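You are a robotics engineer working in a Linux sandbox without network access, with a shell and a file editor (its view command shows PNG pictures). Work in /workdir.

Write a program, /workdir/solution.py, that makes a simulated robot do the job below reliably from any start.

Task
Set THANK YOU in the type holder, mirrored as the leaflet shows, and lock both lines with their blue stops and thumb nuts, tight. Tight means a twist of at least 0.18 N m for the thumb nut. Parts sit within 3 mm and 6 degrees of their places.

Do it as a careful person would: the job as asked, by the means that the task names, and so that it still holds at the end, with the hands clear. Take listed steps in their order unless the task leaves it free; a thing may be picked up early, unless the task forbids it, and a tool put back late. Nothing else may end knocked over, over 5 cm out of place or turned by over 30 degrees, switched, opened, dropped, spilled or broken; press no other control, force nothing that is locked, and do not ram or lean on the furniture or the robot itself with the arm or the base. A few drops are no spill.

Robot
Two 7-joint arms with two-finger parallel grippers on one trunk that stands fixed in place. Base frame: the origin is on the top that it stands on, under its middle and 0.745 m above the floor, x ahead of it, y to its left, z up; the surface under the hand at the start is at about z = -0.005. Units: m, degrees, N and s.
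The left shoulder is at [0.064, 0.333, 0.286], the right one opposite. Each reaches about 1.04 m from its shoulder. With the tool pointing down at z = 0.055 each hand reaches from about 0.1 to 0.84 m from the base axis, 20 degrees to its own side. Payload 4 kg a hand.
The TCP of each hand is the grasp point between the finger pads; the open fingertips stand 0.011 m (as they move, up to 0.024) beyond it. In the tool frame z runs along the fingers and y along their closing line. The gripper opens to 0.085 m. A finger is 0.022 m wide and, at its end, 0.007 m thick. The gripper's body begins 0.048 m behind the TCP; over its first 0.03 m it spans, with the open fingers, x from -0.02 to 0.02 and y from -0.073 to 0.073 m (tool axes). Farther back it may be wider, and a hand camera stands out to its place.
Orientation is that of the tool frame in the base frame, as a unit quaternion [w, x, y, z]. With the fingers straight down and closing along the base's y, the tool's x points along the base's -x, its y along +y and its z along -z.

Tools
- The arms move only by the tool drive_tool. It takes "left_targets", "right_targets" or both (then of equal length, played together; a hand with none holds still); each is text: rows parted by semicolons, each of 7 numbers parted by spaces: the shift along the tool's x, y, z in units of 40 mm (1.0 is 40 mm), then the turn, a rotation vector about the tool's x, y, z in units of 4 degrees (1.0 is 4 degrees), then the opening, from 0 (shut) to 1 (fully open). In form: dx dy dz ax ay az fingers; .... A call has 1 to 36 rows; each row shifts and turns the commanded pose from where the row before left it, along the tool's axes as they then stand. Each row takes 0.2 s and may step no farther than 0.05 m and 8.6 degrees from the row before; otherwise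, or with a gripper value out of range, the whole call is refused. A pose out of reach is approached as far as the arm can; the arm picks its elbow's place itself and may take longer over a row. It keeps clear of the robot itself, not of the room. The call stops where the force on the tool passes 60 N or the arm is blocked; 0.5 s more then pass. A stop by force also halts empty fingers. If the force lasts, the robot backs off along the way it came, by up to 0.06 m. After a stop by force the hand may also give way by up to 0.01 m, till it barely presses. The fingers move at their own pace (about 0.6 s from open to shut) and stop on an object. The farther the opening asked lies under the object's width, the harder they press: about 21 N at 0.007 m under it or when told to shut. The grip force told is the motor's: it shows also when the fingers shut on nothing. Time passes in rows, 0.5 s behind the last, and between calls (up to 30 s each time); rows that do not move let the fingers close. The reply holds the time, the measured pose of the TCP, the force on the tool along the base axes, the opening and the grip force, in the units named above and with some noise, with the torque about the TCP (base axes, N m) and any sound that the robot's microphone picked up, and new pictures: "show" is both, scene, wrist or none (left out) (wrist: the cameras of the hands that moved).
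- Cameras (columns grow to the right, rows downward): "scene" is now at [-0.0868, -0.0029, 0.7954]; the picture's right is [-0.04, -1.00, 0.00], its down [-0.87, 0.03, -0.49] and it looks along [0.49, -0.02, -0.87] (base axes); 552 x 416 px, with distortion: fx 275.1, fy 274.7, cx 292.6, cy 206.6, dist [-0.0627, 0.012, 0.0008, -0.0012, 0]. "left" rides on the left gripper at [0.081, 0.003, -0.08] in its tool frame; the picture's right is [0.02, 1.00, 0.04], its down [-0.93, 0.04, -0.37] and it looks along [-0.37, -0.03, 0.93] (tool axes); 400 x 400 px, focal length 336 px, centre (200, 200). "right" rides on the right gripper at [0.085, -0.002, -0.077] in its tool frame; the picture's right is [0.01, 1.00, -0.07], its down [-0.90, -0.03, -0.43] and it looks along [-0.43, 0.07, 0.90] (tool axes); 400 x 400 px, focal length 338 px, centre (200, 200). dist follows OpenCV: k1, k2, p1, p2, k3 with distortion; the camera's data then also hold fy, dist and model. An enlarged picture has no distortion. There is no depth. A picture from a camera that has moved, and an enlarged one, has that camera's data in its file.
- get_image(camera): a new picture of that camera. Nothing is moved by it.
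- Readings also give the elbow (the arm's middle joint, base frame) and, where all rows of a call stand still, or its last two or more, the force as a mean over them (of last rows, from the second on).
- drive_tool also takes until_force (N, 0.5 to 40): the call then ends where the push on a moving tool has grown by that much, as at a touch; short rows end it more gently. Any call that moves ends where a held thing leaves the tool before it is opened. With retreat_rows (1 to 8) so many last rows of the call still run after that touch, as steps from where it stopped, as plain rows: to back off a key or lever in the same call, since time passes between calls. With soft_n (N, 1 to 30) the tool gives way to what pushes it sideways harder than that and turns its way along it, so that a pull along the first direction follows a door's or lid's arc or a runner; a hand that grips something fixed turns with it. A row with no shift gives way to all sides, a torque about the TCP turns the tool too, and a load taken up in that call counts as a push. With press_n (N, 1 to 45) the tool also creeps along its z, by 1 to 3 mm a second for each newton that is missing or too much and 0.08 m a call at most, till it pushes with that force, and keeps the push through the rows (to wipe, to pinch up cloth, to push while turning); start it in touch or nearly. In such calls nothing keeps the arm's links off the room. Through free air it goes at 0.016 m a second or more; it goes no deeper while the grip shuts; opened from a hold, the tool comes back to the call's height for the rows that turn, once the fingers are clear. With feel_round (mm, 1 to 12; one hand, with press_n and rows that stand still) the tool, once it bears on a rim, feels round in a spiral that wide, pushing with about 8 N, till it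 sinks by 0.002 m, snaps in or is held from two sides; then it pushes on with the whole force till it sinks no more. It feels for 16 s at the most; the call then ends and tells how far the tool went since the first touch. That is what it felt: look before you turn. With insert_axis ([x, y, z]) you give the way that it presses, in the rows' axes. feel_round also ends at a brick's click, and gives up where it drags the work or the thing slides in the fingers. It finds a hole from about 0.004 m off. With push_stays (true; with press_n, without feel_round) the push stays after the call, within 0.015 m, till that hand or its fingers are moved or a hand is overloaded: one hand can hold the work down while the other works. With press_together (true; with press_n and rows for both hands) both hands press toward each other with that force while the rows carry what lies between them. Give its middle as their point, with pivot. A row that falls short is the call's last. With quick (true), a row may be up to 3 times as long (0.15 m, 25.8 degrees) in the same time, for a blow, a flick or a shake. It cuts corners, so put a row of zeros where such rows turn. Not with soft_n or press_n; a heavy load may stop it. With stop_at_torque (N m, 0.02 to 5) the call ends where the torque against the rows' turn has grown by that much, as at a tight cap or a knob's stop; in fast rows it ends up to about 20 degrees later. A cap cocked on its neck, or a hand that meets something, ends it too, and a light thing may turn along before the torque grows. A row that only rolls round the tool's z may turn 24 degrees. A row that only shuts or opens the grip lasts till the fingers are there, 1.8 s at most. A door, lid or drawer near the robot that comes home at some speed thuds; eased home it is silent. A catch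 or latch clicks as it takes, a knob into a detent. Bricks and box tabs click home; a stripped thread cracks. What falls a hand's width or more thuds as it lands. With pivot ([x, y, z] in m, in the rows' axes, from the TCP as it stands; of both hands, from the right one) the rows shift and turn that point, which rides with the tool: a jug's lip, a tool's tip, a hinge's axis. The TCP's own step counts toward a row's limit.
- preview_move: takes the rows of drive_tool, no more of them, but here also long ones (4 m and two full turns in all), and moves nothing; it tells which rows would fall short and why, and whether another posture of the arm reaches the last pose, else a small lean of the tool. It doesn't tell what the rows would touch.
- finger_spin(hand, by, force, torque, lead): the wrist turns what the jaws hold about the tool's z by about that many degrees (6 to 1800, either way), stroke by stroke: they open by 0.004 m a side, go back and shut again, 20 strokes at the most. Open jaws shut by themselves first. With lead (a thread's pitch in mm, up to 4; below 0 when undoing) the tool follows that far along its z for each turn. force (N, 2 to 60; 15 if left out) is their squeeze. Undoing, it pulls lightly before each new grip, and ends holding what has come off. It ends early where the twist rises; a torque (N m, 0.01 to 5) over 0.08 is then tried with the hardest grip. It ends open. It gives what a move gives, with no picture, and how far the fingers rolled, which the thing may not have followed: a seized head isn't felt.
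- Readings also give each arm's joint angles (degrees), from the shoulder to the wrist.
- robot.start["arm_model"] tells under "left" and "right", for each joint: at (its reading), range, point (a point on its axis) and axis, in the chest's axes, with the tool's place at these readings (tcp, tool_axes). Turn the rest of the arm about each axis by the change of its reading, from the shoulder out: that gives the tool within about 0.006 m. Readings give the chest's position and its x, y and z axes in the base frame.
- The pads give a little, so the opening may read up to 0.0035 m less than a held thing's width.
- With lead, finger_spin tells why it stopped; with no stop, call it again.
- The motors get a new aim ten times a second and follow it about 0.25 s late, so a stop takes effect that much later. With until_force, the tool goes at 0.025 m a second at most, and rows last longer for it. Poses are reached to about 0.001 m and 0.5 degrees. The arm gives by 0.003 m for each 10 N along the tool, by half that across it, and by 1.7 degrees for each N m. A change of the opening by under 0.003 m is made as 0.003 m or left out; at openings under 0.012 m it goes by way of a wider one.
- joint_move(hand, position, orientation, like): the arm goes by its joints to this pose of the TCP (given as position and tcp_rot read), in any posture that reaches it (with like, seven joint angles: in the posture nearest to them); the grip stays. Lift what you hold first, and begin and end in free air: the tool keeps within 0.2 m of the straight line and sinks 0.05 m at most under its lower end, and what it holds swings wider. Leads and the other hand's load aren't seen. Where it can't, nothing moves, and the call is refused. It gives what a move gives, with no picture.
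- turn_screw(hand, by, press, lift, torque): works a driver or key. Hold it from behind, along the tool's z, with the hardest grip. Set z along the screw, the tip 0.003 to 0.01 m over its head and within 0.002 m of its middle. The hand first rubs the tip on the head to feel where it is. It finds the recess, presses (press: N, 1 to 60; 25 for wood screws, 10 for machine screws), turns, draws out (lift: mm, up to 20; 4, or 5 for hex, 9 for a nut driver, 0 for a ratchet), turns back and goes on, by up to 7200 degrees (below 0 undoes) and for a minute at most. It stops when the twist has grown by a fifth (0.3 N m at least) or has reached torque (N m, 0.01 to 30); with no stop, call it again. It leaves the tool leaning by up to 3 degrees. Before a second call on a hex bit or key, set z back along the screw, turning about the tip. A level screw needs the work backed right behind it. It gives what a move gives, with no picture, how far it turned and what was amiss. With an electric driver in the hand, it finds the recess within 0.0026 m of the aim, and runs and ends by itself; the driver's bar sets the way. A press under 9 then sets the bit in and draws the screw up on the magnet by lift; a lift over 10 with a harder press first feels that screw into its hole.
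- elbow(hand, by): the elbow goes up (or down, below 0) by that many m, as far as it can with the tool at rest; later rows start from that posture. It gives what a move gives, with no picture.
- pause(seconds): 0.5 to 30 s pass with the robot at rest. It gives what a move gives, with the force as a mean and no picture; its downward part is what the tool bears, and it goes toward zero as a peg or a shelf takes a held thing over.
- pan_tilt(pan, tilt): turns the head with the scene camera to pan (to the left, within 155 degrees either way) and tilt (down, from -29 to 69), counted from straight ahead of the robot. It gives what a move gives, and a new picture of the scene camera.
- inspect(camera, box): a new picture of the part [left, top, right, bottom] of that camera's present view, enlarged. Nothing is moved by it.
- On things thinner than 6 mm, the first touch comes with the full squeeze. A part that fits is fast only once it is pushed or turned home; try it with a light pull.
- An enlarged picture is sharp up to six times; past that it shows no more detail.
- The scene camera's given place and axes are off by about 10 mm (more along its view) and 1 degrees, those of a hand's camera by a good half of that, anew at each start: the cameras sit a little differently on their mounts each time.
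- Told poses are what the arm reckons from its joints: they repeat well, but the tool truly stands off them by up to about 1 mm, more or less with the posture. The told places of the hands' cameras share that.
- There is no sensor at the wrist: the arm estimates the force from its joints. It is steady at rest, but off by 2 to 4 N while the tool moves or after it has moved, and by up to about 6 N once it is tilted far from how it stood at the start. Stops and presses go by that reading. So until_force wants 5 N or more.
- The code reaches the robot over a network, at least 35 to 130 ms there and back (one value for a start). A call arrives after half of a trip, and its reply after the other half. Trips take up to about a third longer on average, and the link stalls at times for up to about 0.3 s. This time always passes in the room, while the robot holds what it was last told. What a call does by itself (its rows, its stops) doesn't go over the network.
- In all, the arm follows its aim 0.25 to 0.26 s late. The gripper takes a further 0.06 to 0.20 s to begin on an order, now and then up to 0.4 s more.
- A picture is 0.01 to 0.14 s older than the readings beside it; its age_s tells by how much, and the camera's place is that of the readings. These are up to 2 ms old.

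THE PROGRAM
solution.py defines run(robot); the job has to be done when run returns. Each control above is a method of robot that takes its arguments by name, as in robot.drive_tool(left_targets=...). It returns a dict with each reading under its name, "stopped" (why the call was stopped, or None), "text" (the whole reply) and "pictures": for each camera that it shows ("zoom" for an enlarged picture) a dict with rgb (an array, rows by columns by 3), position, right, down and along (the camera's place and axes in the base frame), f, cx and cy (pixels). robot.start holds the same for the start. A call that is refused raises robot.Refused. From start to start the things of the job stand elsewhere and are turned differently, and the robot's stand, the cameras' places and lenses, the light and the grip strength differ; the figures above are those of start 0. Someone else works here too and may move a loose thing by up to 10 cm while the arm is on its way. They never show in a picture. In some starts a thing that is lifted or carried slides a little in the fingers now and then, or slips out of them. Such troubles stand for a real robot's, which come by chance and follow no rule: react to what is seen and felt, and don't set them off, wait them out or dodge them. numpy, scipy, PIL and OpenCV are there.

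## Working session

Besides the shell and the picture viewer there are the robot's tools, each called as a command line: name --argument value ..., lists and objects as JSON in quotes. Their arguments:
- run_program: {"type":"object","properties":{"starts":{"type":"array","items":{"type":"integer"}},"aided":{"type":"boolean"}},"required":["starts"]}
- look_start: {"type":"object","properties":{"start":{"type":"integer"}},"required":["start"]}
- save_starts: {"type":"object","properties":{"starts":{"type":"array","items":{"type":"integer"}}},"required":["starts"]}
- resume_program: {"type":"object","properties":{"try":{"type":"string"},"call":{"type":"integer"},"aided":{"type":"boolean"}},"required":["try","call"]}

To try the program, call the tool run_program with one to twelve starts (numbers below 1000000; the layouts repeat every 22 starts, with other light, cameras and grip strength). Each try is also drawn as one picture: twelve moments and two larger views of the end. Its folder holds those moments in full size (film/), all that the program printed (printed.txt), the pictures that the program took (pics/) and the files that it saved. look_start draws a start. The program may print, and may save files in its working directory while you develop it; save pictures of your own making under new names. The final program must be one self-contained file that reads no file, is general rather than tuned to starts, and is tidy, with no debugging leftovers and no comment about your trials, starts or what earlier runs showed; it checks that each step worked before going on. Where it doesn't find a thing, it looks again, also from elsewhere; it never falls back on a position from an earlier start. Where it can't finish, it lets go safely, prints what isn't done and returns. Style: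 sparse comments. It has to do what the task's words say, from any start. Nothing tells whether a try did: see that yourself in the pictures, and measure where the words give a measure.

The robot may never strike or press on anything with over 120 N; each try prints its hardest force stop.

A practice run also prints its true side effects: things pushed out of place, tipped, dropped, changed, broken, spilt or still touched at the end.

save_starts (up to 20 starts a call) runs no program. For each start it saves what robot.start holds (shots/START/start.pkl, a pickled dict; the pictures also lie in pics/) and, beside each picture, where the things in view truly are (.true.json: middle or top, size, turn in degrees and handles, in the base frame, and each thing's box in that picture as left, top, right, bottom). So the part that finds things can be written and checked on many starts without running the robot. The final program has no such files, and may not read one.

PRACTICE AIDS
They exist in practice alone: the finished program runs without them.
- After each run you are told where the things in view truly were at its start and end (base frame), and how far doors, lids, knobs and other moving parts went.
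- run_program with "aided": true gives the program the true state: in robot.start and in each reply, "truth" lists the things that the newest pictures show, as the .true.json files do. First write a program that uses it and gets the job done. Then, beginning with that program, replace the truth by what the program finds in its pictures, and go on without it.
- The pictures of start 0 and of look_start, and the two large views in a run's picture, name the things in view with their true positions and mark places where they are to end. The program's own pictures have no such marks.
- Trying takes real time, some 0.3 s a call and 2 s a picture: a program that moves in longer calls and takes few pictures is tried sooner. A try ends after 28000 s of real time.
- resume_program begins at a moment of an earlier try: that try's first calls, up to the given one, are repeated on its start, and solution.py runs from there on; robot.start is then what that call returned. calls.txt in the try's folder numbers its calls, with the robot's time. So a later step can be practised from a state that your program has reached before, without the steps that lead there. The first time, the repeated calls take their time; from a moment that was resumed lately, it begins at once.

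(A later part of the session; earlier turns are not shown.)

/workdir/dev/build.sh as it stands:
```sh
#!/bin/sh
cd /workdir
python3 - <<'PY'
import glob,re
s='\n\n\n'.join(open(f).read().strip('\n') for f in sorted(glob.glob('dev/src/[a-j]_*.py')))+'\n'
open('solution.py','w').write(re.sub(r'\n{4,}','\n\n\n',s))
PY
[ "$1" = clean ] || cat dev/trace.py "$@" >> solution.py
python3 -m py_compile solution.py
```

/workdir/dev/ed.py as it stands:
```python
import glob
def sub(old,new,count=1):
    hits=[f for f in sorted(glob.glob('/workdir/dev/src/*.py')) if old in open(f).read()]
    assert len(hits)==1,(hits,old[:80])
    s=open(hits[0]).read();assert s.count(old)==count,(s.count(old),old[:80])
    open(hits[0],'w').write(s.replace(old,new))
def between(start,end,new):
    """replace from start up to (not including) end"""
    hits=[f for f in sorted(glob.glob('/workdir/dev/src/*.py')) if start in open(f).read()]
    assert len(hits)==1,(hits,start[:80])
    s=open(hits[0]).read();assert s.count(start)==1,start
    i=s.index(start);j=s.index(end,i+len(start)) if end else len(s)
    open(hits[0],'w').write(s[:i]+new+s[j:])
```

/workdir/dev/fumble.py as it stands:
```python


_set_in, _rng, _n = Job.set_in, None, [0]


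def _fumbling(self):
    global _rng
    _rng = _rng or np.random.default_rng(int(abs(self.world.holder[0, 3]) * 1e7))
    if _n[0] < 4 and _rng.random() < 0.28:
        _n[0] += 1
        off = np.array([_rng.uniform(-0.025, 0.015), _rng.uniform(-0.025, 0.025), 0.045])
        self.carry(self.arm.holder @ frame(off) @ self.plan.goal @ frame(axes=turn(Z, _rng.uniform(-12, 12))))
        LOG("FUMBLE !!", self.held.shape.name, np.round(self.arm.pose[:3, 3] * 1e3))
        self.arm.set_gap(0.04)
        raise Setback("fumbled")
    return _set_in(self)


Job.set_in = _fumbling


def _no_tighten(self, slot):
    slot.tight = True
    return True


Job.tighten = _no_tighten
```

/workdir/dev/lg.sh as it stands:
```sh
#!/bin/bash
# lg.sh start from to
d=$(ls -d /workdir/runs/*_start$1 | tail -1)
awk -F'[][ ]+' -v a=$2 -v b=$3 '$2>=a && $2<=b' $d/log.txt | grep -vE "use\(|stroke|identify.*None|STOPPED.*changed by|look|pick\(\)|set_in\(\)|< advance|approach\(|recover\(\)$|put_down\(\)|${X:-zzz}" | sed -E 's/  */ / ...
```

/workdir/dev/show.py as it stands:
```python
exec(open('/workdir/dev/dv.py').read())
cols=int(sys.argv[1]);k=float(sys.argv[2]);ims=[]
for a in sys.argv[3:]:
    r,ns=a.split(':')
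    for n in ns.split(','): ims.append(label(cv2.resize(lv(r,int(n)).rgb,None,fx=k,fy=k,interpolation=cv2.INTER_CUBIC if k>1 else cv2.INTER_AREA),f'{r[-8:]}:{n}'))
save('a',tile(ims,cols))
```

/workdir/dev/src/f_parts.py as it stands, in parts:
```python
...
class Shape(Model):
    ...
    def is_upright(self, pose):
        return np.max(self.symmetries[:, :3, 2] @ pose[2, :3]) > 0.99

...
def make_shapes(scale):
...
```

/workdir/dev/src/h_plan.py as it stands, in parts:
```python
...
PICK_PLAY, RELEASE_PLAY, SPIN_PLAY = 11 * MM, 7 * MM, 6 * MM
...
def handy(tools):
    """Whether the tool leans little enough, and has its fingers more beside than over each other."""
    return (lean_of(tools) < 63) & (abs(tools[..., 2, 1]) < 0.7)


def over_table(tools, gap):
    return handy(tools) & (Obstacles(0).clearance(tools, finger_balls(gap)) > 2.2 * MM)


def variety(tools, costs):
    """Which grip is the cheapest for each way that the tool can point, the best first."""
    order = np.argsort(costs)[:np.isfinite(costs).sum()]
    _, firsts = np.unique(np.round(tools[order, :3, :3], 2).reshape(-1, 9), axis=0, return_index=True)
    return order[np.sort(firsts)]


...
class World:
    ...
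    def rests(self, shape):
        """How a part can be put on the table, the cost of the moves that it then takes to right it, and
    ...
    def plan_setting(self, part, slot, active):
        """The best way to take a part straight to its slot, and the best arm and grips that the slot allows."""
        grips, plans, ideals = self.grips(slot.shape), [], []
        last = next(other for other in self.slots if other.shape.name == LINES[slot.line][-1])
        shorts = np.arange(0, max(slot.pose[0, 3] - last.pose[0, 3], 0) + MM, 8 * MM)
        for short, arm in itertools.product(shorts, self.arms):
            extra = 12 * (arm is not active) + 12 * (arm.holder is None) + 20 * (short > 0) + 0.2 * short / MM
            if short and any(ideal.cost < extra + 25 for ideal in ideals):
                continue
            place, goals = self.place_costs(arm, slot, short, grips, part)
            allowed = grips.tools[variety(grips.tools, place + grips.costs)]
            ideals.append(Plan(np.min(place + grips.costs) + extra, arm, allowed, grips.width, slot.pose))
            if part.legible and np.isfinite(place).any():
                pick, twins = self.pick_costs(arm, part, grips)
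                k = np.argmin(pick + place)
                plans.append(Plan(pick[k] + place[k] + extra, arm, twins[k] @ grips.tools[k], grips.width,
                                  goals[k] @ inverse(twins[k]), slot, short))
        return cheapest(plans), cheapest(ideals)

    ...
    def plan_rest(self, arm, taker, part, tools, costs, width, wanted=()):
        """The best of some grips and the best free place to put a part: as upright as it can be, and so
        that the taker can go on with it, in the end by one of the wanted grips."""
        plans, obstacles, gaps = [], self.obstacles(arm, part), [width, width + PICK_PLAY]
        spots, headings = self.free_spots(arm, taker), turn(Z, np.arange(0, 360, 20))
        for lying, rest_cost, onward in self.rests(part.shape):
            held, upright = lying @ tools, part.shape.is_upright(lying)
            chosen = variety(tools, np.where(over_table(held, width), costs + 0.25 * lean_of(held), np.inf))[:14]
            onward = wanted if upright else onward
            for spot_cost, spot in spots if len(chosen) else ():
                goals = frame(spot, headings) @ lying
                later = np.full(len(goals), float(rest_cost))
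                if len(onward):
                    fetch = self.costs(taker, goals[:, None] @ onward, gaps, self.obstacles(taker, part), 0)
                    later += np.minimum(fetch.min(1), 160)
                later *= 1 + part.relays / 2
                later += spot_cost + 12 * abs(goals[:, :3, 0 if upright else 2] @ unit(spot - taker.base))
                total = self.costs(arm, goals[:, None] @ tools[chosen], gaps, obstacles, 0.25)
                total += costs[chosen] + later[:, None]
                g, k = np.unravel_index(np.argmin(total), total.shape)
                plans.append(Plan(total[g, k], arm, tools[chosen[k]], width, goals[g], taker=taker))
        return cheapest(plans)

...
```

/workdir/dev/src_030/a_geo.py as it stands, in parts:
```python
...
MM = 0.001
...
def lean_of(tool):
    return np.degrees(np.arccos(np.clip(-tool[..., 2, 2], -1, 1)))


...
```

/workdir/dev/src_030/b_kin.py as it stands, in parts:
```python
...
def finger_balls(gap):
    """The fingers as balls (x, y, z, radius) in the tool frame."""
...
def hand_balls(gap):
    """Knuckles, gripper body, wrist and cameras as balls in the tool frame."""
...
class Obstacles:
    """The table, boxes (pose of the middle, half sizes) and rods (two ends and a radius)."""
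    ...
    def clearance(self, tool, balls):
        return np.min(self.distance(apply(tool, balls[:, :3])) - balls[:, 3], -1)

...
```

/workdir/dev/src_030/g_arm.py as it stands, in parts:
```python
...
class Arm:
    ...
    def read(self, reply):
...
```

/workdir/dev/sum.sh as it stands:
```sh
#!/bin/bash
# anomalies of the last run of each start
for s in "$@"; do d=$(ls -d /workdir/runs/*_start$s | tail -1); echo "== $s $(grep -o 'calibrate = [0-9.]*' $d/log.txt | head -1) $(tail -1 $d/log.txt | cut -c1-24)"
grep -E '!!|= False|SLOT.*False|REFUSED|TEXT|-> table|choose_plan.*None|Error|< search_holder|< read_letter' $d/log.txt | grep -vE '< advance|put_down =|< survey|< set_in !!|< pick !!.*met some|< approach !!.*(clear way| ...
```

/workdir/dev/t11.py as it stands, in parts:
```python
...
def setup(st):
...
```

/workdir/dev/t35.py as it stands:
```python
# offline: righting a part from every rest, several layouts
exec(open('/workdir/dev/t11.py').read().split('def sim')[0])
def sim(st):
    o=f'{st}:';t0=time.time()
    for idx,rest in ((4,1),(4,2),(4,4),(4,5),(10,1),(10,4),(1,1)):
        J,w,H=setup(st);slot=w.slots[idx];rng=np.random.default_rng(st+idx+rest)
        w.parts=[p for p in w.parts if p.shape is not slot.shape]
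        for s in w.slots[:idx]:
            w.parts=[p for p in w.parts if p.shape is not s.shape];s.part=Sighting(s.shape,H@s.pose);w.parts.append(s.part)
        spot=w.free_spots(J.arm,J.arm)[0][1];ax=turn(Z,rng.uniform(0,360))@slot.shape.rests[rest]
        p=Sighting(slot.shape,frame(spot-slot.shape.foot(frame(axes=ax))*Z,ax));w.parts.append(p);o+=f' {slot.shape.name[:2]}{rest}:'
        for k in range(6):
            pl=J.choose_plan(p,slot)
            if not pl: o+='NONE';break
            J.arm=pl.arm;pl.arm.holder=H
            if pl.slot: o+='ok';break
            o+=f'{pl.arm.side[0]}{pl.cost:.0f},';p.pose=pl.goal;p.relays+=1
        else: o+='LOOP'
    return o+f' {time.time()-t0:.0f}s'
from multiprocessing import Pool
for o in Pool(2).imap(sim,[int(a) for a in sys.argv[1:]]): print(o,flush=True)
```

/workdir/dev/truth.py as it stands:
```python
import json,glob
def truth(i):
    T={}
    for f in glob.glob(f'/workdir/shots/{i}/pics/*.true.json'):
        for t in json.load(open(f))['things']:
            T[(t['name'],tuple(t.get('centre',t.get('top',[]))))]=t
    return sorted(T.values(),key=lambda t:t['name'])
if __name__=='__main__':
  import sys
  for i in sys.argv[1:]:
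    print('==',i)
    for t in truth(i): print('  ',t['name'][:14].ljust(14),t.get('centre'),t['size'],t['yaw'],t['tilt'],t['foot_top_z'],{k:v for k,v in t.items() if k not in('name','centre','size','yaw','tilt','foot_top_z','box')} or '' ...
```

```bash
cd /workdir && sed -n 60,135p dev/src/b_kin.py
```

```text
    roll = np.degrees(np.arctan2(-hand[..., 2, 1], hand[..., 2, 0]))
    flip = abs(twist) > 90
    joints = np.stack([swing, pitch, 0 * swing, bend, wrap(twist + 180 * flip),
                       np.where(flip, -flex, flex), wrap(roll + 180 * flip)], -1)
    return joints, shoulder + UPPER_ARM * upper[..., :, 2], wrist


def to_polar(base, tool):
    """A tool pose as the wrist's swing and radius, the TCP's height, the lean and the heading."""
    way = tool[..., :3, 3] - HAND * tool[..., :3, 2] - base
    swing = bearing(way)
    axes = turn(Z, -swing) @ tool[..., :3, :3]
    lean = unit(np.cross(-Z, axes[..., :, 2])) * lean_of(tool)[..., None]
    upright = Rotation.from_rotvec(-lean, degrees=True).as_matrix() @ axes
    return np.stack([swing, length(way[..., :2]), tool[..., 2, 3], lean[..., 0], lean[..., 1],
                     bearing(upright[..., :, 0])], -1)


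def from_polar(base, polar):
    """The inverse of to_polar, with the radius drawn into the arm's span."""
    swing, radius, height, lean_x, lean_y, heading = np.moveaxis(np.asarray(polar, float), -1, 0)
    lean = Rotation.from_rotvec(np.stack([lean_x, lean_y, 0 * swing], -1), degrees=True)
    axes = turn(Z, swing) @ lean.as_matrix() @ pointing_down(heading)
    wrist_z = height - HAND * axes[..., 2, 2]
    near, far = (np.sqrt(np.maximum(span ** 2 - (wrist_z - SHOULDER_Z) ** 2, 0.01)) for span in SPAN)
    wrist = base + turn(Z, swing)[..., :, 0] * np.clip(radius, near, far)[..., None]
    return frame(wrist + wrist_z[..., None] * Z + HAND * axes[..., :, 2], axes)


def strain(base, tool):
    """A cost that grows toward the ends of the arm's reach and is infinite beyond them."""
    joints, _, wrist = elbow_up(base, tool)
    span = length(wrist - base - SHOULDER_Z * Z)
    heading = abs(to_polar(base, tool)[..., 5])
    fine = ((span > SPAN[0] - 1e-6) & (span < SPAN[1] + 1e-6) & (heading < 165)
            & (abs(joints[..., 0]) < 150) & (abs(joints[..., 5]) < 112)
            & (length((wrist - base)[..., :2]) > 0.16))
    cost = (np.maximum(0.28 - span, 0) * 300 + np.maximum(span - 0.69, 0) * 200
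            + np.maximum(heading - 100, 0) * 0.15 + np.maximum(heading - 148, 0)
            + np.maximum(abs(joints[..., 5]) - 98, 0) * 0.4)
    return np.where(fine, cost, np.inf)


class Obstacles:
    """The table, boxes (pose of the middle, half sizes) and rods (two ends and a radius)."""

    def __init__(self, table, boxes=(), rods=()):
        self.table, self.boxes, self.rods = table, list(boxes), list(rods)

    def near(self, point, radius):
        boxes = [item for item in self.boxes if Obstacles(-1, [item]).distance(point) < radius]
        rods = [item for item in self.rods if Obstacles(-1, [], [item]).distance(point) < radius]
        return Obstacles(self.table, boxes, rods)

    def distance(self, points):
        nearest = points[..., 2] - self.table
        for pose, half in self.boxes:
            beyond = abs((points - pose[:3, 3]) @ pose[:3, :3]) - half
            outside = length(np.maximum(beyond, 0)) + np.minimum(beyond.max(-1), 0)
            nearest = np.minimum(nearest, outside)
        for start, end, radius in self.rods:
            share = np.clip((points - start) @ (end - start) / length(end - start) ** 2, 0, 1)
            nearest = np.minimum(nearest, length(points - start - share[..., None] * (end - start)) - radius)
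        return nearest

    def clearance(self, tool, balls):
        return np.min(self.distance(apply(tool, balls[:, :3])) - balls[:, 3], -1)

    def arm_clearance(self, base, tool, gap):
        """Clearance of the arm and the hand, but for the fingers."""
        _, elbow, wrist = elbow_up(base, tool)
        shares = np.linspace(0, 1, 6)[:, None]
        fore = elbow[..., None, :] * (1 - shares) + wrist[..., None, :] * shares
        upper = elbow[..., None, :] * (1 - shares / 2) + (base + SHOULDER_Z * Z) * shares / 2
        links = self.distance(np.concatenate([fore, upper], -2)).min(-1) - 0.05
        return np.minimum(links, self.clearance(tool, hand_balls(gap)))
```

```bash
cd /workdir && cat > dev/e.py <<'EOF'
from ed import *
sub('''    return handy(tools) & (Obstacles(0).clearance(tools, finger_balls(gap)) > 2.2 * MM)
''','''    fingers, hand = (Obstacles(0).clearance(tools, balls)
                     for balls in (finger_balls(gap), hand_balls(gap + PICK_PLAY)))
    return handy(tools) & (fingers > 2.2 * MM) & (hand > 8.6 * MM)
''')
sub('''            held, upright = lying @ tools, part.shape.is_upright(lying)
            chosen = variety(tools, np.where(over_table(held, width), costs + 0.25 * lean_of(held), np.inf))[:14]
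''','''            held, upright = lying @ tools, part.shape.is_upright(lying)
            chosen = variety(tools, np.where(over_table(held, width), costs + lean_of(held) / 4, np.inf))[:14]
''')
sub('''"""The best way to take a part straight to its slot, and the best arm and grips that the slot allows."""''','''"""The best way to take a part straight to its slot, and the arm and grips that suit the slot."""''')
EOF
python3 dev/e.py && cat > dev/t36.py <<'EOF'
exec(open('/workdir/dev/t11.py').read().split('def sim')[0])
J,w,H=setup(2)
for s in (.9,1.03):
  for n,sh in make_shapes(s).items():
    if n in ('stop','T','nut','short spacing block','long spacing block'): print(s,n,[(np.round(p[2,:3]).astype(int).tolist(),int(c),len(o)) for p,c,o in w.rests(sh)][:6])
EOF
python3 dev/t36.py; timeout 500 python3 dev/t35.py 2 3 11 7
```

```text
0.9 T [([0, 0, 1], 0, 0), ([0, 1, 0], 150, 4), ([-1, 0, 0], 150, 4), ([0, -1, 0], 150, 4), ([1, 0, 0], 150, 4), ([0, 0, -1], 300, 16)]
0.9 short spacing block [([0, 0, 1], 0, 0), ([0, 1, 0], 150, 8), ([-1, 0, 0], 300, 2), ([0, -1, 0], 150, 8), ([1, 0, 0], 300, 2), ([0, 0, -1], 0, 0)]
0.9 long spacing block [([0, 0, 1], 0, 0), ([0, 1, 0], 150, 8), ([-1, 0, 0], 150, 8), ([0, -1, 0], 150, 8), ([1, 0, 0], 150, 8), ([0, 0, -1], 0, 0)]
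0.9 stop [([0, 0, 1], 0, 0), ([0, 1, 0], 300, 4), ([-1, 0, 0], 150, 4), ([0, -1, 0], 300, 4), ([0, 0, -1], 300, 1), ([0, 0, 1], 220, 0)]
0.9 nut [([0, 0, 1], 0, 0), ([-1, 0, 0], 300, 0), ([-1, 1, 0], 300, 0), ([0, 1, 0], 300, 0), ([1, 1, 0], 300, 0), ([1, 0, 0], 300, 0)]
1.03 T [([0, 0, 1], 0, 0), ([0, 1, 0], 150, 4), ([-1, 0, 0], 150, 4), ([0, -1, 0], 150, 4), ([1, 0, 0], 150, 4), ([0, 0, -1], 300, 16)]
1.03 short spacing block [([0, 0, 1], 0, 0), ([0, 1, 0], 150, 8), ([-1, 0, 0], 150, 2), ([0, -1, 0], 150, 8), ([1, 0, 0], 150, 2), ([0, 0, -1], 0, 0)]
1.03 long spacing block [([0, 0, 1], 0, 0), ([0, 1, 0], 150, 8), ([-1, 0, 0], 150, 8), ([0, -1, 0], 150, 8), ([1, 0, 0], 150, 8), ([0, 0, -1], 0, 0)]
1.03 stop [([0, 0, 1], 0, 0), ([0, 1, 0], 150, 1), ([-1, 0, 0], 150, 5), ([0, -1, 0], 150, 1), ([0, 0, -1], 300, 1), ([0, 0, 1], 220, 0)]
1.03 nut [([0, 0, 1], 0, 0), ([-1, 0, 0], 300, 0), ([-1, 1, 0], 300, 0), ([0, 1, 0], 300, 0), ([1, 1, 0], 300, 0), ([1, 0, 0], 300, 0)]
2: A1:l88,ok A2:r69,ok A4:r90,ok A5:r214,r64,ok st1:r162,ok st4:r250,r56,ok lo1:r67,ok 86s
3: A1:r79,ok A2:r168,r62,ok A4:r65,ok A5:r217,r67,ok st1:r234,r55,ok st4:r329,r387,r62,ok lo1:r94,ok 98s
11: A1:r83,ok A2:r61,ok A4:r61,ok A5:r209,r61,ok st1:r226,r55,ok st4:r322,r359,r61,ok lo1:r66,ok 79s
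7: A1:r69,ok A2:r74,ok A4:r69,ok A5:r214,r69,ok st1:r224,r54,ok st4:r324,r346,r57,ok lo1:r74,ok 87s
```

```bash
cd /workdir && timeout 575 python3 dev/t11.py 2>&1 | cut -c1-260
```

```text
0: sh~l(10,10)l lol Tl Hl Al Nl Kl Yl Ol Ul stl st!!NONE nul[l0 78 v38] nul[l0 78 v38] 187s
1: shr(20,20) lo~r(30,30)r Tr(10,10) Hr Ar(10,10) Nr(10,10) Kr(10,10) Yr(10,10) Or(10,10) Ur(10,10) str(10,10) str(20,20) nur(20,20)[l0 90 v38] nur(20,20)[r20 60 v57] 85s
2: shr lor Tr H~r~r(40,50)r Ar Nr Kr Yr Or Ur st~r(10,10)r str(20,20) nur(10,10)[r0 78 v40] nu~r(30,30)r(10,10)[r10 75 v49] 137s
3: sh~r(20,20)r lor(20,20) Tr Hr Ar Nr Kr Yr Or Ur str str nur[r0 78 v38] nur(10,10)[r0 78 v38] 98s
4: shr(20,20) lor(10,10) Tr H~r(40,50)r Ar Nr Kr Yr Or Ur(10,10) str str(10,10) nu~r(30,30)r(10,10)[l0 78 v38] nur(20,20)[l0 84 v38] 119s
5: shr lor(20,20) Tr Hr A~r(30,30)r(10,10) Nr(10,10) Kr(20,20) Yr(10,10) Or(10,10) Ur(20,20) st~r(20,20)r(10,10) st~r(20,20)r(20,20) nur(10,10)[l0 84 v37] nul[l0 84 v37] 111s
6: shr(40,40)-72 lor(20,20)!!ROUTE[[77,53,3,10,17,150],[78,50,4,6,-19,18]]-32 T~r(10,10)r(30,30)-64 H~ll(30,30)-48 Al(40,40) Nl(30,30) K~ll(30,30) Yr(30,30) O~ll(30,30) U~l(40,50)!!ROUTE[[-6,28,3,18,36,-26],[-129,58,2,44,25,119]]~l(50,40)l(30,30) stl(30,30) st
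7: shr(20,20) lor(20,20) Tr Hr Ar Nr Kr Yr Or(20,20) Ur(10,10) str st~ll(10,10) nul(10,10)[l0 84 v37] nu?[l0 84 v37] 68s
```

```bash
cd /workdir && mv dev/src dev/src_new && cp -r dev/src_030 dev/src && (timeout 500 python3 dev/t11.py 0 6 2>&1 | cut -c1-360); rm -r dev/src && mv dev/src_new dev/src && dev/build.sh dev/fumble.py
```

```text
0: sh~l(10,10)l lol Tl Hl Al Nl Kl Yl Ol Ul stl st!!NONE nul[l0 78 v38] nul[l0 78 v38] 181s
6: shr(40,40)-72 lor(20,20)!!ROUTE[[77,53,3,10,17,150],[78,50,4,6,-19,18]]-32 T~r(10,10)r(30,30)-64 H~ll(30,30)-48 Al(40,40) Nl(30,30) K~l(10,10)~ll(30,30) Yr(30,30) O~ll(30,30) U~l(40,50)~l~l(30,60)~l stl(30,30) str(10,10) nur[r10 90 v27] nur[r0 48 v38] 242s
```

```bash
cd /workdir && ls dev | grep src && grep -c variety dev/src/h_plan.py && dev/build.sh dev/fumble.py && tail -3 solution.py
```

```text
src
src_027
src_028
src_029
src_030
4


Job.tighten = _no_tighten
```

run_program --starts '[2,3,6,11,0,5]'

```text
start 2: the program ran to its end; ended at 3596 s after 1287 calls; force stops 0; side effects: none; picture: runs/031_start2/film.png
truly, at the start (base frame, m): letter t type middle [0.478, -0.625, 0.012], turned -6.0 degrees; letter h type middle [0.44, -0.433, 0.001], turned 158.0 degrees; letter a type middle [0.233, -0.521, 0.004], turned 144.0 degrees; letter n type middle [0.529, -0.434, 0.004], turned -30.0 degrees; letter k type middle [0.331, -0.477, 0.004], turned 170.0 degrees; letter y type middle [0.572, -0.415, 0.004], turned 47.0 degrees; letter o type middle [0.452, -0.356, 0.004], turned -142.0 degrees; letter u type middle [0.559, -0.702, 0.004], turned -109.0 degrees; short spacing block middle [0.348, -0.267, 0.002], turned 26.0 degrees; end stop middle [0.254, -0.42, 0.002], turned -159.0 degrees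; long spacing block middle [0.469, -0.304, 0.002], turned 43.0 degrees; end stop middle [0.01, -0.162, 0.002], turned 171.0 degrees; thumb nut middle [0.281, -0.228, -0.001], turned 77.0 degrees; type board middle [0.496, -0.575, -0.003], turned -52.0 degrees; leaflet middle [0.563, -0.188, 0.123], turned -48.0 degrees
truly, at the end (base frame, m): letter t type middle [0.399, -0.382, 0.016], turned -44.0 degrees; letter h type middle [0.388, -0.37, 0.016], turned 136.0 degrees; letter a type middle [0.375, -0.358, 0.016], turned -44.0 degrees; letter n type middle [0.362, -0.345, 0.016], turned -44.0 degrees; letter k type middle [0.35, -0.334, 0.016], turned -44.0 degrees; letter y type middle [0.352, -0.404, 0.016], turned -44.0 degrees; letter o type middle [0.339, -0.391, 0.016], turned 136.0 degrees; letter u type middle [0.326, -0.379, 0.016], turned -44.0 degrees; end stop middle [0.326, -0.311, 0.014], turned -44.0 degrees; long spacing block middle [0.368, -0.42, 0.014], turned 136.0 degrees; end stop middle [0.302, -0.355, 0.014], turned -44.0 degrees; thumb nut middle [0.318, -0.302, 0.026], turned 62.0 degrees; thumb nut middle [0.295, -0.348, 0.026], turned 67.0 degrees; leaflet middle [0.563, -0.188, 0.123], turned -48.0 degrees
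THANK YOU is set and both lines are locked.

start 3: the program ran to its end; ended at 792 s after 386 calls; force stops 0; side effects: none; picture: runs/031_start3/film.png
truly, at the start (base frame, m): letter t type middle [0.283, -0.558, 0.007], turned -127.0 degrees; letter h type middle [0.542, -0.598, 0.015], turned -28.0 degrees; letter a type middle [0.341, -0.506, 0.007], turned -82.0 degrees; letter n type middle [0.3, -0.481, 0.007], turned 180.0 degrees; letter k type middle [0.642, -0.434, 0.007], turned 97.0 degrees; letter y type middle [0.549, -0.39, 0.007], turned 66.0 degrees; letter o type middle [0.593, -0.493, 0.007], turned -46.0 degrees; letter u type middle [0.492, -0.49, 0.007], turned -114.0 degrees; short spacing block middle [0.236, -0.371, 0.005], turned -120.0 degrees; end stop middle [0.25, -0.513, 0.005], turned -79.0 degrees; long spacing block middle [0.276, -0.401, 0.005], turned -105.0 degrees; end stop middle [0.397, -0.269, 0.005], turned -29.0 degrees; thumb nut middle [0.402, -0.531, 0.002], turned -38.0 degrees; thumb nut middle [0.272, -0.228, 0.002], turned -14.0 degrees; leaflet middle [0.567, -0.191, 0.127], turned -36.0 degrees; type board middle [0.549, -0.637, 0.0], turned -27.0 degrees
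truly, at the end (base frame, m): letter t type middle [0.46, -0.418, 0.018], turned -39.0 degrees; letter h type middle [0.448, -0.409, 0.018], turned -39.0 degrees; letter a type middle [0.436, -0.398, 0.018], turned -39.0 degrees; letter n type middle [0.422, -0.388, 0.018], turned 141.0 degrees; letter k type middle [0.41, -0.378, 0.018], turned -39.0 degrees; letter y type middle [0.419, -0.442, 0.018], turned -39.0 degrees; letter o type middle [0.406, -0.432, 0.018], turned -38.0 degrees; letter u type middle [0.393, -0.421, 0.018], turned -38.0 degrees; short spacing block middle [0.469, -0.425, 0.016], turned -39.0 degrees; end stop middle [0.369, -0.402, 0.016], turned -39.0 degrees; long spacing block middle [0.435, -0.456, 0.016], turned -39.0 degrees; end stop middle [0.386, -0.358, 0.016], turned -39.0 degrees; thumb nut middle [0.378, -0.352, 0.027], turned 13.0 degrees; thumb nut middle [0.361, -0.396, 0.027], turned -65.0 degrees; leaflet middle [0.567, -0.191, 0.127], turned -36.0 degrees
THANK YOU is set and both lines are locked.

start 6: the program ran to its end; ended at 2146 s after 867 calls; force stops 0; side effects: none; picture: runs/031_start6/film.png
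truly, at the start (base frame, m): letter t type middle [0.264, 0.387, 0.005], turned -84.0 degrees; letter h type middle [0.073, 0.607, 0.005], turned -67.0 degrees; letter a type middle [0.024, 0.544, 0.005], turned -83.0 degrees; letter k type middle [0.314, 0.314, 0.005], turned 16.0 degrees; letter y type middle [0.308, 0.408, 0.005], turned 80.0 degrees; letter o type middle [0.292, 0.591, 0.005], turned -58.0 degrees; short spacing block middle [0.251, 0.181, 0.003], turned -116.0 degrees; end stop middle [0.221, -0.146, 0.003], turned 111.0 degrees; long spacing block middle [0.097, 0.101, 0.003], turned 47.0 degrees; end stop middle [0.067, 0.195, 0.003], turned 166.0 degrees; thumb nut middle [0.313, 0.019, -0.001], turned -28.0 degrees; thumb nut middle [0.212, 0.096, -0.001], turned 99.0 degrees; type board middle [0.167, 0.498, -0.003], turned 95.0 degrees
truly, at the end (base frame, m): letter t type middle [0.118, 0.309, 0.016], turned 95.0 degrees; letter h type middle [0.12, 0.294, 0.016], turned 95.0 degrees; letter a type middle [0.121, 0.277, 0.016], turned 95.0 degrees; letter n type middle [0.122, 0.26, 0.016], turned -85.0 degrees; letter k type middle [0.124, 0.244, 0.016], turned 95.0 degrees; letter y type middle [0.166, 0.296, 0.016], turned 95.0 degrees; letter o type middle [0.167, 0.278, 0.016], turned -85.0 degrees; letter u type middle [0.169, 0.262, 0.016], turned 95.0 degrees; end stop middle [0.171, 0.23, 0.014], turned 95.0 degrees; long spacing block middle [0.164, 0.317, 0.014], turned 95.0 degrees; end stop middle [0.126, 0.212, 0.014], turned 95.0 degrees; thumb nut middle [0.172, 0.219, 0.023], turned 94.0 degrees; thumb nut middle [0.127, 0.201, 0.023], turned 155.0 degrees
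THANK YOU is set and both lines are locked.

start 11: the program ran to its end; ended at 3642 s after 1530 calls; force stops 0; side effects: none; picture: runs/031_start11/film.png
truly, at the start (base frame, m): letter t type middle [0.422, -0.593, 0.012], turned 81.0 degrees; letter h type middle [0.5, -0.541, 0.004], turned 106.0 degrees; letter a type middle [0.386, -0.79, 0.004], turned -1.0 degrees; letter n type middle [0.318, -0.304, 0.004], turned -174.0 degrees; letter k type middle [0.274, -0.706, 0.004], turned 75.0 degrees; letter y type middle [0.218, -0.542, 0.004], turned 5.0 degrees; letter o type middle [0.318, -0.36, 0.004], turned 73.0 degrees; letter u type middle [0.189, -0.611, 0.004], turned 49.0 degrees; short spacing block middle [0.026, -0.264, 0.002], turned 59.0 degrees; end stop middle [0.132, -0.278, 0.002], turned -125.0 degrees; long spacing block middle [0.146, -0.46, 0.002], turned 98.0 degrees; end stop middle [0.052, -0.423, 0.002], turned 165.0 degrees; thumb nut middle [0.27, -0.242, -0.001], turned 82.0 degrees; thumb nut middle [0.127, -0.537, -0.001], turned 53.0 degrees; leaflet middle [0.487, -0.284, 0.134], turned -56.0 degrees
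truly, at the end (base frame, m): letter t type middle [0.298, -0.427, 0.016], turned -51.0 degrees; letter h type middle [0.288, -0.416, 0.016], turned 129.0 degrees; letter a type middle [0.277, -0.403, 0.016], turned -51.0 degrees; letter n type middle [0.266, -0.389, 0.016], turned 129.0 degrees; letter k type middle [0.256, -0.376, 0.016], turned -49.0 degrees; letter y type middle [0.251, -0.444, 0.016], turned -51.0 degrees; letter o type middle [0.24, -0.43, 0.016], turned -51.0 degrees; letter u type middle [0.229, -0.417, 0.016], turned -51.0 degrees; short spacing block middle [0.305, -0.437, 0.014], turned -51.0 degrees; end stop middle [0.236, -0.351, 0.014], turned -51.0 degrees; long spacing block middle [0.264, -0.461, 0.014], turned 129.0 degrees; end stop middle [0.208, -0.392, 0.014], turned -51.0 degrees; thumb nut middle [0.202, -0.384, 0.025], turned 24.0 degrees; thumb nut middle [0.229, -0.343, 0.025], turned 178.0 degrees
THANK YOU is set and both lines are locked.

start 0: the program ran to its end; ended at 2600 s after 1038 calls; force stops 0; side effects: none; picture: runs/031_start0/film.png
truly, at the start (base frame, m): letter t type middle [0.449, 0.152, 0.015], turned 76.0 degrees; letter h type middle [0.363, 0.185, 0.007], turned -166.0 degrees; letter a type middle [0.563, -0.002, 0.007], turned 93.0 degrees; letter n type middle [0.625, 0.111, 0.007], turned 153.0 degrees; letter k type middle [0.51, -0.049, 0.007], turned -154.0 degrees; letter y type middle [0.414, -0.128, 0.007], turned -105.0 degrees; letter o type middle [0.45, 0.231, 0.007], turned -159.0 degrees; letter u type middle [0.526, 0.27, 0.007], turned -104.0 degrees; short spacing block middle [0.131, -0.263, 0.004], turned -91.0 degrees; end stop middle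 [0.206, -0.115, 0.004], turned -133.0 degrees; long spacing block middle [0.3, -0.238, 0.004], turned -107.0 degrees; end stop middle [0.224, 0.013, 0.007], turned 120.0 degrees; thumb nut middle [0.289, 0.127, 0.001], turned -111.0 degrees; thumb nut middle [0.423, -0.073, 0.001], turned 105.0 degrees; leaflet middle [0.295, 0.29, 0.121], turned 39.0 degrees; type board middle [0.527, 0.158, -0.001], turned 31.0 degrees
truly, at the end (base frame, m): letter t type middle [0.378, 0.109, 0.019], turned 39.0 degrees; letter h type middle [0.366, 0.099, 0.019], turned 39.0 degrees; letter a type middle [0.351, 0.089, 0.019], turned 39.0 degrees; letter n type middle [0.337, 0.077, 0.019], turned -141.0 degrees; letter k type middle [0.05, -0.177, 0.003], turned -123.0 degrees; letter y type middle [0.414, -0.128, 0.007], turned -105.0 degrees; letter o type middle [0.45, 0.231, 0.007], turned -159.0 degrees; letter u type middle [0.526, 0.27, 0.007], turned -104.0 degrees; end stop middle [0.206, -0.115, 0.004], turned -133.0 degrees; long spacing block middle [0.412, 0.075, 0.016], turned 39.0 degrees; end stop middle [0.224, 0.013, 0.007], turned 120.0 degrees; thumb nut middle [0.289, 0.127, 0.001], turned -111.0 degrees; thumb nut middle [0.423, -0.073, 0.001], turned 105.0 degrees; leaflet middle [0.295, 0.29, 0.121], turned 39.0 degrees
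Stopped because the K of line 1 could not be set. Not done: the K of line 1 is not set; the Y of line 2 is not set; the O of line 2 is not set; the U of line 2 is not set; the stop of line 1 is not set; the stop of line 2 is not set; the nut of line 1 is not set; the nut of line 2 is not set.

start 5: the program ran to its end; ended at 1514 s after 646 calls; force stops 0; side effects: none; picture: runs/031_start5/film.png
truly, at the start (base frame, m): letter t type middle [0.417, -0.579, 0.017], turned 148.0 degrees; letter n type middle [0.311, -0.213, 0.009], turned 158.0 degrees; letter y type middle [0.499, -0.469, 0.009], turned -73.0 degrees; letter o type middle [0.416, -0.307, 0.009], turned 150.0 degrees; short spacing block middle [0.243, -0.158, 0.007], turned -104.0 degrees; end stop middle [0.213, -0.415, 0.007], turned -176.0 degrees; long spacing block middle [0.172, -0.19, 0.007], turned 9.0 degrees; thumb nut middle [0.402, -0.353, 0.004], turned -98.0 degrees; thumb nut middle [0.083, -0.208, 0.004], turned 41.0 degrees; type board middle [0.395, -0.535, 0.002], turned -66.0 degrees; leaflet middle [0.479, -0.171, 0.133], turned -50.0 degrees
truly, at the end (base frame, m): letter t type middle [0.33, -0.335, 0.021], turned -48.0 degrees; letter h type middle [0.32, -0.324, 0.021], turned 132.0 degrees; letter a type middle [0.309, -0.311, 0.021], turned -48.0 degrees; letter n type middle [0.297, -0.298, 0.021], turned 132.0 degrees; letter k type middle [0.286, -0.285, 0.021], turned -47.0 degrees; letter y type middle [0.284, -0.354, 0.021], turned -48.0 degrees; letter o type middle [0.272, -0.341, 0.021], turned 132.0 degrees; letter u type middle [0.261, -0.328, 0.021], turned -48.0 degrees; short spacing block middle [0.339, -0.344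, 0.019], turned 132.0 degrees; end stop middle [0.264, -0.261, 0.019], turned -47.0 degrees; long spacing block middle [0.299, -0.37, 0.019], turned -48.0 degrees; end stop middle [0.24, -0.304, 0.019], turned -48.0 degrees; thumb nut middle [0.257, -0.253, 0.03], turned -22.0 degrees; thumb nut middle [0.232, -0.296, 0.03], turned -32.0 degrees
THANK YOU is set and both lines are locked.
```

```bash
cd /workdir && dev/build.sh clean; N=75 W=130 dev/sum.sh 0
```

```text
== 0 calibrate = 0.9912 [1038   2600s] cpu 1024.
[ 82] choose_plan(the short 1) = <plan left c40 lean10 -> table [ 0.055 -0.158 0.005]> 
[ 127] FUMBLE !! long [389. 82. 88.]
[ 135] < search_holder = True 
[ 144] FUMBLE !! long [387. 67. 88.]
[ 151] < search_holder = True 
[ 151] choose_plan(the long 2) = <plan left c37 lean10 -> table [ 0.065 -0.158 0.005]> 
[ 195] FUMBLE !! T [375. 78. 89.]
[ 202] < search_holder = True 
[ 290] FUMBLE !! K [333. 68. 87.]
[ 302] < search_holder = True 
[ 304] < read_letter = <K [301.5 50.1 18.5] yaw-45.6 tilt91 s0.83 m81> 
[ 304] choose_plan(the K 1) = <plan left c251 lean90 -> table [ 0.065 -0.158 0.003]> 
[ 319] choose_plan(the K 1) = <plan left c64 lean40 -> table [-0.105 -0.138 0.006]> 
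[ 328] travel !! there is no clear way
[ 328] < put_down !! there is no clear way
[ 330] travel !! there is no clear way
[ 330] < put_down !! there is no clear way
[ 332] travel !! there is no clear way
[ 332] < put_down !! there is no clear way
[ 334] travel !! there is no clear way
[ 334] < put_down !! there is no clear way
[ 345] < read_letter = <K [ 66.1 -158.6 3.4] yaw-120.8 tilt90 s0.91 m97> 
[ 345] choose_plan(the K 1) = <plan left c64 lean40 -> table [-0.145 -0.098 0.006]> 
[ 354] travel !! there is no clear way
[ 354] < put_down !! there is no clear way
[ 356] travel !! there is no clear way
[ 356] < put_down !! there is no clear way
[ 358] travel !! there is no clear way
[ 358] < put_down !! there is no clear way
[ 360] travel !! there is no clear way
[ 360] < put_down !! there is no clear way
[ 371] < read_letter = <K [ 65.1 -159.2 3.4] yaw-121.0 tilt90 s0.90 m97> 
[ 371] choose_plan(the K 1) = <plan left c64 lean40 -> table [-0.145 -0.098 0.006]> 
[ 380] travel !! there is no clear way
[ 380] < put_down !! there is no clear way
[ 382] travel !! there is no clear way
[ 382] < put_down !! there is no clear way
[ 384] travel !! there is no clear way
[ 384] < put_down !! there is no clear way
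[ 386] travel !! there is no clear way
[ 386] < put_down !! there is no clear way
[ 397] < read_letter = <K [ 64.3 -160.5 3.4] yaw-121.3 tilt90 s0.91 m97> 
[ 397] choose_plan(the K 1) = <plan left c64 lean40 -> table [-0.145 -0.098 0.006]> 
[ 406] travel !! there is no clear way
[ 406] < put_down !! there is no clear way
[ 408] travel !! there is no clear way
[ 408] < put_down !! there is no clear way
[ 410] travel !! there is no clear way
[ 410] < put_down !! there is no clear way
[ 412] travel !! there is no clear way
[ 412] < put_down !! there is no clear way
[ 424] < read_letter = <K [ 62.4 -160.9 3.4] yaw-121.1 tilt90 s0.90 m78> 
[ 424] choose_plan(the K 1) = <plan left c64 lean40 -> table [-0.145 -0.098 0.006]> 
[ 433] travel !! there is no clear way
[ 433] < put_down !! there is no clear way
[ 435] travel !! there is no clear way
[ 435] < put_down !! there is no clear way
[ 437] travel !! there is no clear way
[ 437] < put_down !! there is no clear way
[ 439] travel !! there is no clear way
[ 439] < put_down !! there is no clear way
[ 450] < read_letter = <K [ 62.4 -160.6 3.4] yaw-120.5 tilt90 s0.90 m97> 
[ 450] choose_plan(the K 1) = <plan left c64 lean40 -> table [-0.145 -0.098 0.006]> 
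[ 459] travel !! there is no clear way
[ 459] < put_down !! there is no clear way
[ 461] travel !! there is no clear way
[ 461] < put_down !! there is no clear way
[ 463] travel !! there is no clear way
[ 463] < put_down !! there is no clear way
[ 465] travel !! there is no clear way
[ 465] < put_down !! there is no clear way
[ 476] < read_letter = <K [ 61.9 -161.4 3.4] yaw-120.6 tilt90 s0.90 m97> 
[ 476] choose_plan(the K 1) = <plan left c64 lean40 -> table [-0.145 -0.098 0.006]> 
[ 485] travel !! there is no clear way
[ 485] < put_down !! there is no clear way
```

```bash
cd /workdir && N=70 W=120 dev/sum.sh 11; N=45 W=120 dev/sum.sh 2
```

```text
== 11 calibrate = 0.9575 [1530   3642s] cpu 1954.
[ 94] choose_plan(the short 1) = <plan right c61 lean40 -> table [0.18 0.016 0.003]> 
[ 185] FUMBLE !! H [ 272. -430. 85.]
[ 192] < search_holder = True 
[ 200] < pick !! the held thing left the tool
[ 206] < search_holder = True 
[ 292] FUMBLE !! K [ 233. -376. 86.]
[ 299] < search_holder = True 
[ 318] SLOT the K 1 view318 False [-2.37 -0.28] dz0.0 a0.2 s0.95
[ 379] choose_plan(the stop 1) = <plan right c63 lean40 -> table [ 0.21 -0.674 0.003]> 
[ 411] choose_plan(the stop 2) = <plan right c131 lean30 -> table [0.18 0.016 0.003]> 
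[ 437] FUMBLE !! stop [ 238. -393. 86.]
[ 444] < search_holder = True 
[ 444] choose_plan(the stop 2) = None 
[ 503] < make_room = False 
[ 508] < search_holder = True 
[ 508] choose_plan(the stop 2) = None 
[ 550] < make_room = False 
[ 554] < search_holder = True 
[ 554] choose_plan(the stop 2) = None 
[ 608] < make_room = False 
[ 613] < search_holder = True 
[ 613] choose_plan(the stop 2) = None 
[ 657] < make_room = False 
[ 661] < search_holder = True 
[ 661] choose_plan(the stop 2) = None 
[ 720] < make_room = False 
[ 724] < search_holder = True 
[ 724] choose_plan(the stop 2) = None 
[ 779] < make_room = False 
[ 784] < search_holder = True 
[ 784] choose_plan(the stop 2) = None 
[ 829] < make_room = False 
[ 834] < search_holder = True 
[ 834] choose_plan(the stop 2) = None 
[ 886] < make_room = False 
[ 890] < search_holder = True 
[ 890] choose_plan(the stop 2) = None 
[ 942] < make_room = False 
[ 947] < search_holder = True 
[ 947] choose_plan(the stop 2) = None 
[ 989] < make_room = False 
[ 993] < search_holder = True 
[ 993] choose_plan(the stop 2) = None 
[1050] < make_room = False 
[1055] < search_holder = True 
[1055] choose_plan(the stop 2) = None 
[1097] < make_room = False 
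[1102] < search_holder = True 
[1102] choose_plan(the stop 2) = None 
[1156] < make_room = False 
[1160] < search_holder = True 
[1160] choose_plan(the stop 2) = None 
[1212] < make_room = False 
[1217] < search_holder = True 
[1217] choose_plan(the stop 2) = None 
[1258] < make_room = False 
[1263] < search_holder = True 
[1263] choose_plan(the stop 2) = None 
[1316] < make_room = False 
[1320] < search_holder = True 
[1320] choose_plan(the stop 2) = None 
[1378] < make_room = False 
[1383] < search_holder = True 
[1383] choose_plan(the stop 2) = <plan left c83 lean20 -> table [0.33 0.036 0.003]> 
[1390] choose_plan(the stop 2) = None 
[1465] < recover = False 
== 2 calibrate = 1.001 [1287   3595s] cpu 1977.
[ 98] FUMBLE !! long [ 344. -419. 85.]
[ 119] < search_holder = False 
[ 129] choose_plan(the long 2) = <plan right c104 lean40 -> table [0.169 0.014 0.003]> 
[ 186] < read_letter = <H [ 442.4 -433. 2. ] yaw-21.7 tilt90 s0.84 m78> 
[ 186] choose_plan(the H 1) = <plan right c68 lean60 -> table [0.169 0.014 0.005]> 
[ 210] travel !! the held thing left the tool
[ 301] travel !! the held thing left the tool
[ 315] FUMBLE !! Y [ 362. -394. 84.]
[ 327] < search_holder = True 
[ 336] < read_letter = <Y [ 341.8 -362.9 23. ] yaw87.5 tilt180 s0.99 m130 illegible> 
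[ 336] choose_plan(the Y 2) = <plan right c220 lean140 -> table [0.239 0.074 0.003]> 
[ 354] < read_letter = <Y [236.8 74.3 2.7] yaw121.3 tilt90 s0.99 m88> 
[ 354] choose_plan(the Y 2) = <plan right c75 lean60 -> table [ 0.319 -0.586 0.005]> 
[ 434] SLOT the U 2 view434 False [-0.6 0.09] dz0.0 a1.6 s0.53
[ 436] SLOT the U 2 view436 False [-0.58 0.27] dz0.0 a0.9 s0.40
[ 438] SLOT the U 2 view438 False [-2.43 0.45] dz0.0 a0.6 s0.51
[ 440] SLOT the U 2 view440 False [-2.36 0.16] dz0.0 a1.3 s0.61
[ 442] SLOT the U 2 view442 False [2.35 0.22] dz0.0 a0.7 s0.46
[ 444] SLOT the U 2 view444 False [-0.24 0.18] dz0.0 a1.2 s0.50
[ 446] SLOT the U 2 view446 False [-0.88 0.34] dz0.0 a0.9 s0.50
[ 446] < set_in = False 
[ 467] choose_plan(the stop 1) = <plan right c30 lean20 -> table [0.309 0.034 0.003]> 
[ 557] < recover = False 
[ 577] choose_plan(the nut 1) = <plan right c78 lean30 -> table [ 0.239 0.074 -0. ]> 
[ 581] < approach !! the nut is not as it was
[ 582] choose_plan(the nut 1) = <plan right c77 lean30 -> table [ 0.239 0.074 -0. ]> 
[ 605] FUMBLE !! nut [ 295. -313. 84.]
[ 625] < search_holder = False 
[ 811] < search_holder = False 
[ 814] look([ 0.109 -0.2915 -0.0005], [0.22, 0.28]) = False 
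[ 921] travel !! the right arm fell short
[ 952] look([ 0.109 -0.2915 -0.0005], [0.22, 0.28]) = False 
[ 994] travel !! there is no clear way
[ 994] travel !! there is no clear way
[1001] overlook([ 0.4192 -0.7365 0.0057], 0.32, arr(1485, 3), arr(1485,)) = False 
[1001] overlook([ 0.4592 -0.6965 0.0057], 0.32, arr(1485, 3), arr(1485,)) = False 
[1001] overlook([ 0.3792 -0.7765 0.0057], 0.32, arr(1485, 3), arr(1485,)) = False 
[1001] overlook([ 0.4592 -0.7765 0.0057], 0.32, arr(1485, 3), arr(1485,)) = False 
[1024] overlook([ 0.8392 -0.4165 0.0057], 0.32, arr(1018, 3), arr(1018,)) = False 
[1024] overlook([ 0.7992 -0.4565 0.0057], 0.32, arr(1018, 3), arr(1018,)) = False 
[1024] overlook([ 0.8392 -0.3565 0.0057], 0.32, arr(1018, 3), arr(1018,)) = False 
[1098] overlook([ 0.3792 -0.7965 0.0057], 0.42, arr(1235, 3), arr(1235,)) = False 
[1106] overlook([ 0.3392 -0.8365 0.0057], 0.42, arr(1084, 3), arr(1084,)) = False 
[1112] overlook([ 0.2792 -0.8365 0.0057], 0.42, arr(775, 3), arr(775,)) = False 
[1129] overlook([ 0.0192 -0.7765 0.0057], 0.42, arr(632, 3), arr(632,)) = False 
```

```bash
cd /workdir && X="travel|lower|reach_in|overlook" N=8 dev/lg.sh 11 437 446; X="travel|lower|reach_in|overlook" N=14 dev/lg.sh 11 1379 1420; echo; X="travel|overlook" N=16 dev/lg.sh 2 425 466;  X="travel|overlook" N=16 dev/lg.sh 2 1130 1290; python3 dev/show.py 3 1 11:441,444 2:434,444,610,612
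```

```text
[ 437] FUMBLE !! stop [ 238. -393. 86.]
[ 440] recover()  
[ 440] advance(the stop of line 2)
[ 440] find(stop, [ 0.2379 -0.3932 0. ])
[ 440] search_holder(., [ 0.2379 -0.3932 0. ], [0.15 0.3 0. ])
[ 444] id = <stop [ 218.5 -375.3 20.3] yaw-62.7 tilt0 s0.99 m278> 
[ 444] < search_holder = True 
[ 444] < find = <stop [ 218.5 -375.3 20.3] yaw-62.7 tilt0 s0.99 m278> 
[1383] id = <stop [ 219. -374.3 20.3] yaw-62.6 tilt0 s0.96 m301> 
[1383] < search_holder = True 
[1383] < find = <stop [ 219. -374.3 20.3] yaw-62.6 tilt0 s0.96 m301> 
[1383] choose_plan(the stop of line 2) = <plan left c83 grip[ 9.2 0. 29. ] lean20 -> table [0.33 0.036 0.003]> 
[1390] id = <stop [ 219.7 -375.1 20.3] yaw-62.7 tilt0 s0.99 m284> 
[1390] < approach = <stop [ 219.7 -375.1 20.3] yaw-62.7 tilt0 s0.96 m301> 
[1390] choose_plan(the stop of line 2)  
[1394] id = <stop [ 219.8 -375.2 20.3] yaw-62.7 tilt0 s0.98 m285> 
[1394] < approach = <stop [ 219.8 -375.2 20.3] yaw-62.7 tilt0 s0.96 m301> 
[1398] < pick  at [ 224.4 -383.9 89.6]h-62.8l19.6 F[-0.4 -0.9 0.5] open20.9 
[1400] check_hold() = view1400 grip [ 9.6 0.2 31.6]h-0.0l20.0 
[1404] < put_down = False 
[1404] advance(the stop of line 2)
[1404] find(stop, [0.33 0.0358 0.0028]) = <stop [330. 35.8 2.8] yaw-20.0 tilt0 s0.96 m301> 

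[ 426] check_hold() = view426 grip [-6.1 0.7 27. ]h-0.0l0.7 
[ 428] lower([ 320.6 -371.5 42.9]h-43.7l0.7, False) = 0.002401 at [ 320.4 -371.5 45.3]h-43.6l0.6 F[-0.2 1.1 3.6] open21.6 
[ 431] close_line([ 323.2 -374.1 42.9]h-43.7l0.7, [ 0.7236 -0.6902 0. ])  at [ 322.9 -374.2 45.4]h-43.6l0.8 F[-2.4 1.6 12.2] open21.6 
[ 434] SLOT the U of line 2 view434 False [-0.6 0.09] dz0.0 a1.6 s0.53
[ 434] audit([the U of line 2])
[ 436] SLOT the U of line 2 view436 False [-0.58 0.27] dz0.0 a0.9 s0.40
[ 438] SLOT the U of line 2 view438 False [-2.43 0.45] dz0.0 a0.6 s0.51
[ 440] SLOT the U of line 2 view440 False [-2.36 0.16] dz0.0 a1.3 s0.61
[ 442] SLOT the U of line 2 view442 False [2.35 0.22] dz0.0 a0.7 s0.46
[ 444] SLOT the U of line 2 view444 False [-0.24 0.18] dz0.0 a1.2 s0.50
[ 446] SLOT the U of line 2 view446 False [-0.88 0.34] dz0.0 a0.9 s0.50
[ 446] < audit = False 
[ 446] < set_in = False 
[ 446] advance(the U of line 2)
[ 446] find(U, [ 0.3279 -0.3796 0.016 ]) = <U [ 327.9 -379.6 16. ] yaw-43.8 tilt0 s0.92 m99> 
[ 446] choose_plan(the U of line 2) = <plan right c17 grip[-4.6 0. 23.7] lean0 -> the U of line 2> 
[1150] id = <short [ 106.4 -372.6 0. ] yaw159.8 tilt96 s0.75 m32> 
[1155] < survey = False 
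[1155] search_holder(., [ 0.3962 -0.4111 0.012 ], [ 0.3 -0.25 0. ])
[1160] id = <Y [ 352.1 -404.5 16. ] yaw-44.5 tilt0 s0.87 m95> 
[1160] id = <O [ 384.9 -369.6 21.2] yaw-43.4 tilt90 s0.70 m74 illegible> 
[1160] id = <H [ 387.6 -370.9 16. ] yaw136.2 tilt0 s0.82 m134> 
[1160] id = <Y [ 352.1 -404.5 16. ] yaw-44.5 tilt0 s0.87 m95> 
[1160] id = <U [ 389.7 -374. 20.5] yaw-45.8 tilt90 s0.88 m90 illegible> 
[1160] id = <H [ 387.6 -370.9 16. ] yaw136.2 tilt0 s0.81 m134> 
[1160] id = <long [ 367.9 -419.9 14.5] yaw135.4 tilt0 s1.00 m98> 
[1160] id = <T [ 398.5 -382.6 16. ] yaw-44.0 tilt0 s0.84 m119> 
[1166] id = <O [ 338.9 -391.4 16. ] yaw135.5 tilt0 s0.82 m151> 
[1166] id = <K [ 349.7 -334.2 16. ] yaw-44.3 tilt0 s0.85 m167> 
[1166] id = <O [ 338.9 -391.3 16. ] yaw135.5 tilt0 s0.83 m151> 
[1166] id = <N [ 362.2 -345.7 16. ] yaw135.6 tilt0 s0.86 m169> 
[1166] id = <O [ 338.9 -391.4 16. ] yaw135.5 tilt0 s0.82 m151> Traceback (most recent call last):
  File "/workdir/dev/show.py", line 5, in <module>
    for n in ns.split(','): ims.append(label(cv2.resize(lv(r,int(n)).rgb,None,fx=k,fy=k,interpolation=cv2.INTER_CUBIC if k>1 else cv2.INTER_AREA),f'{r[-8:]}:{n}'))
                                                        ~~^^^^^^^^^^
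  File "<string>", line 19, in lv
FileNotFoundError: [Errno 2] No such file or directory: '/workdir/runs/031_start11/v0441.pkl'
```

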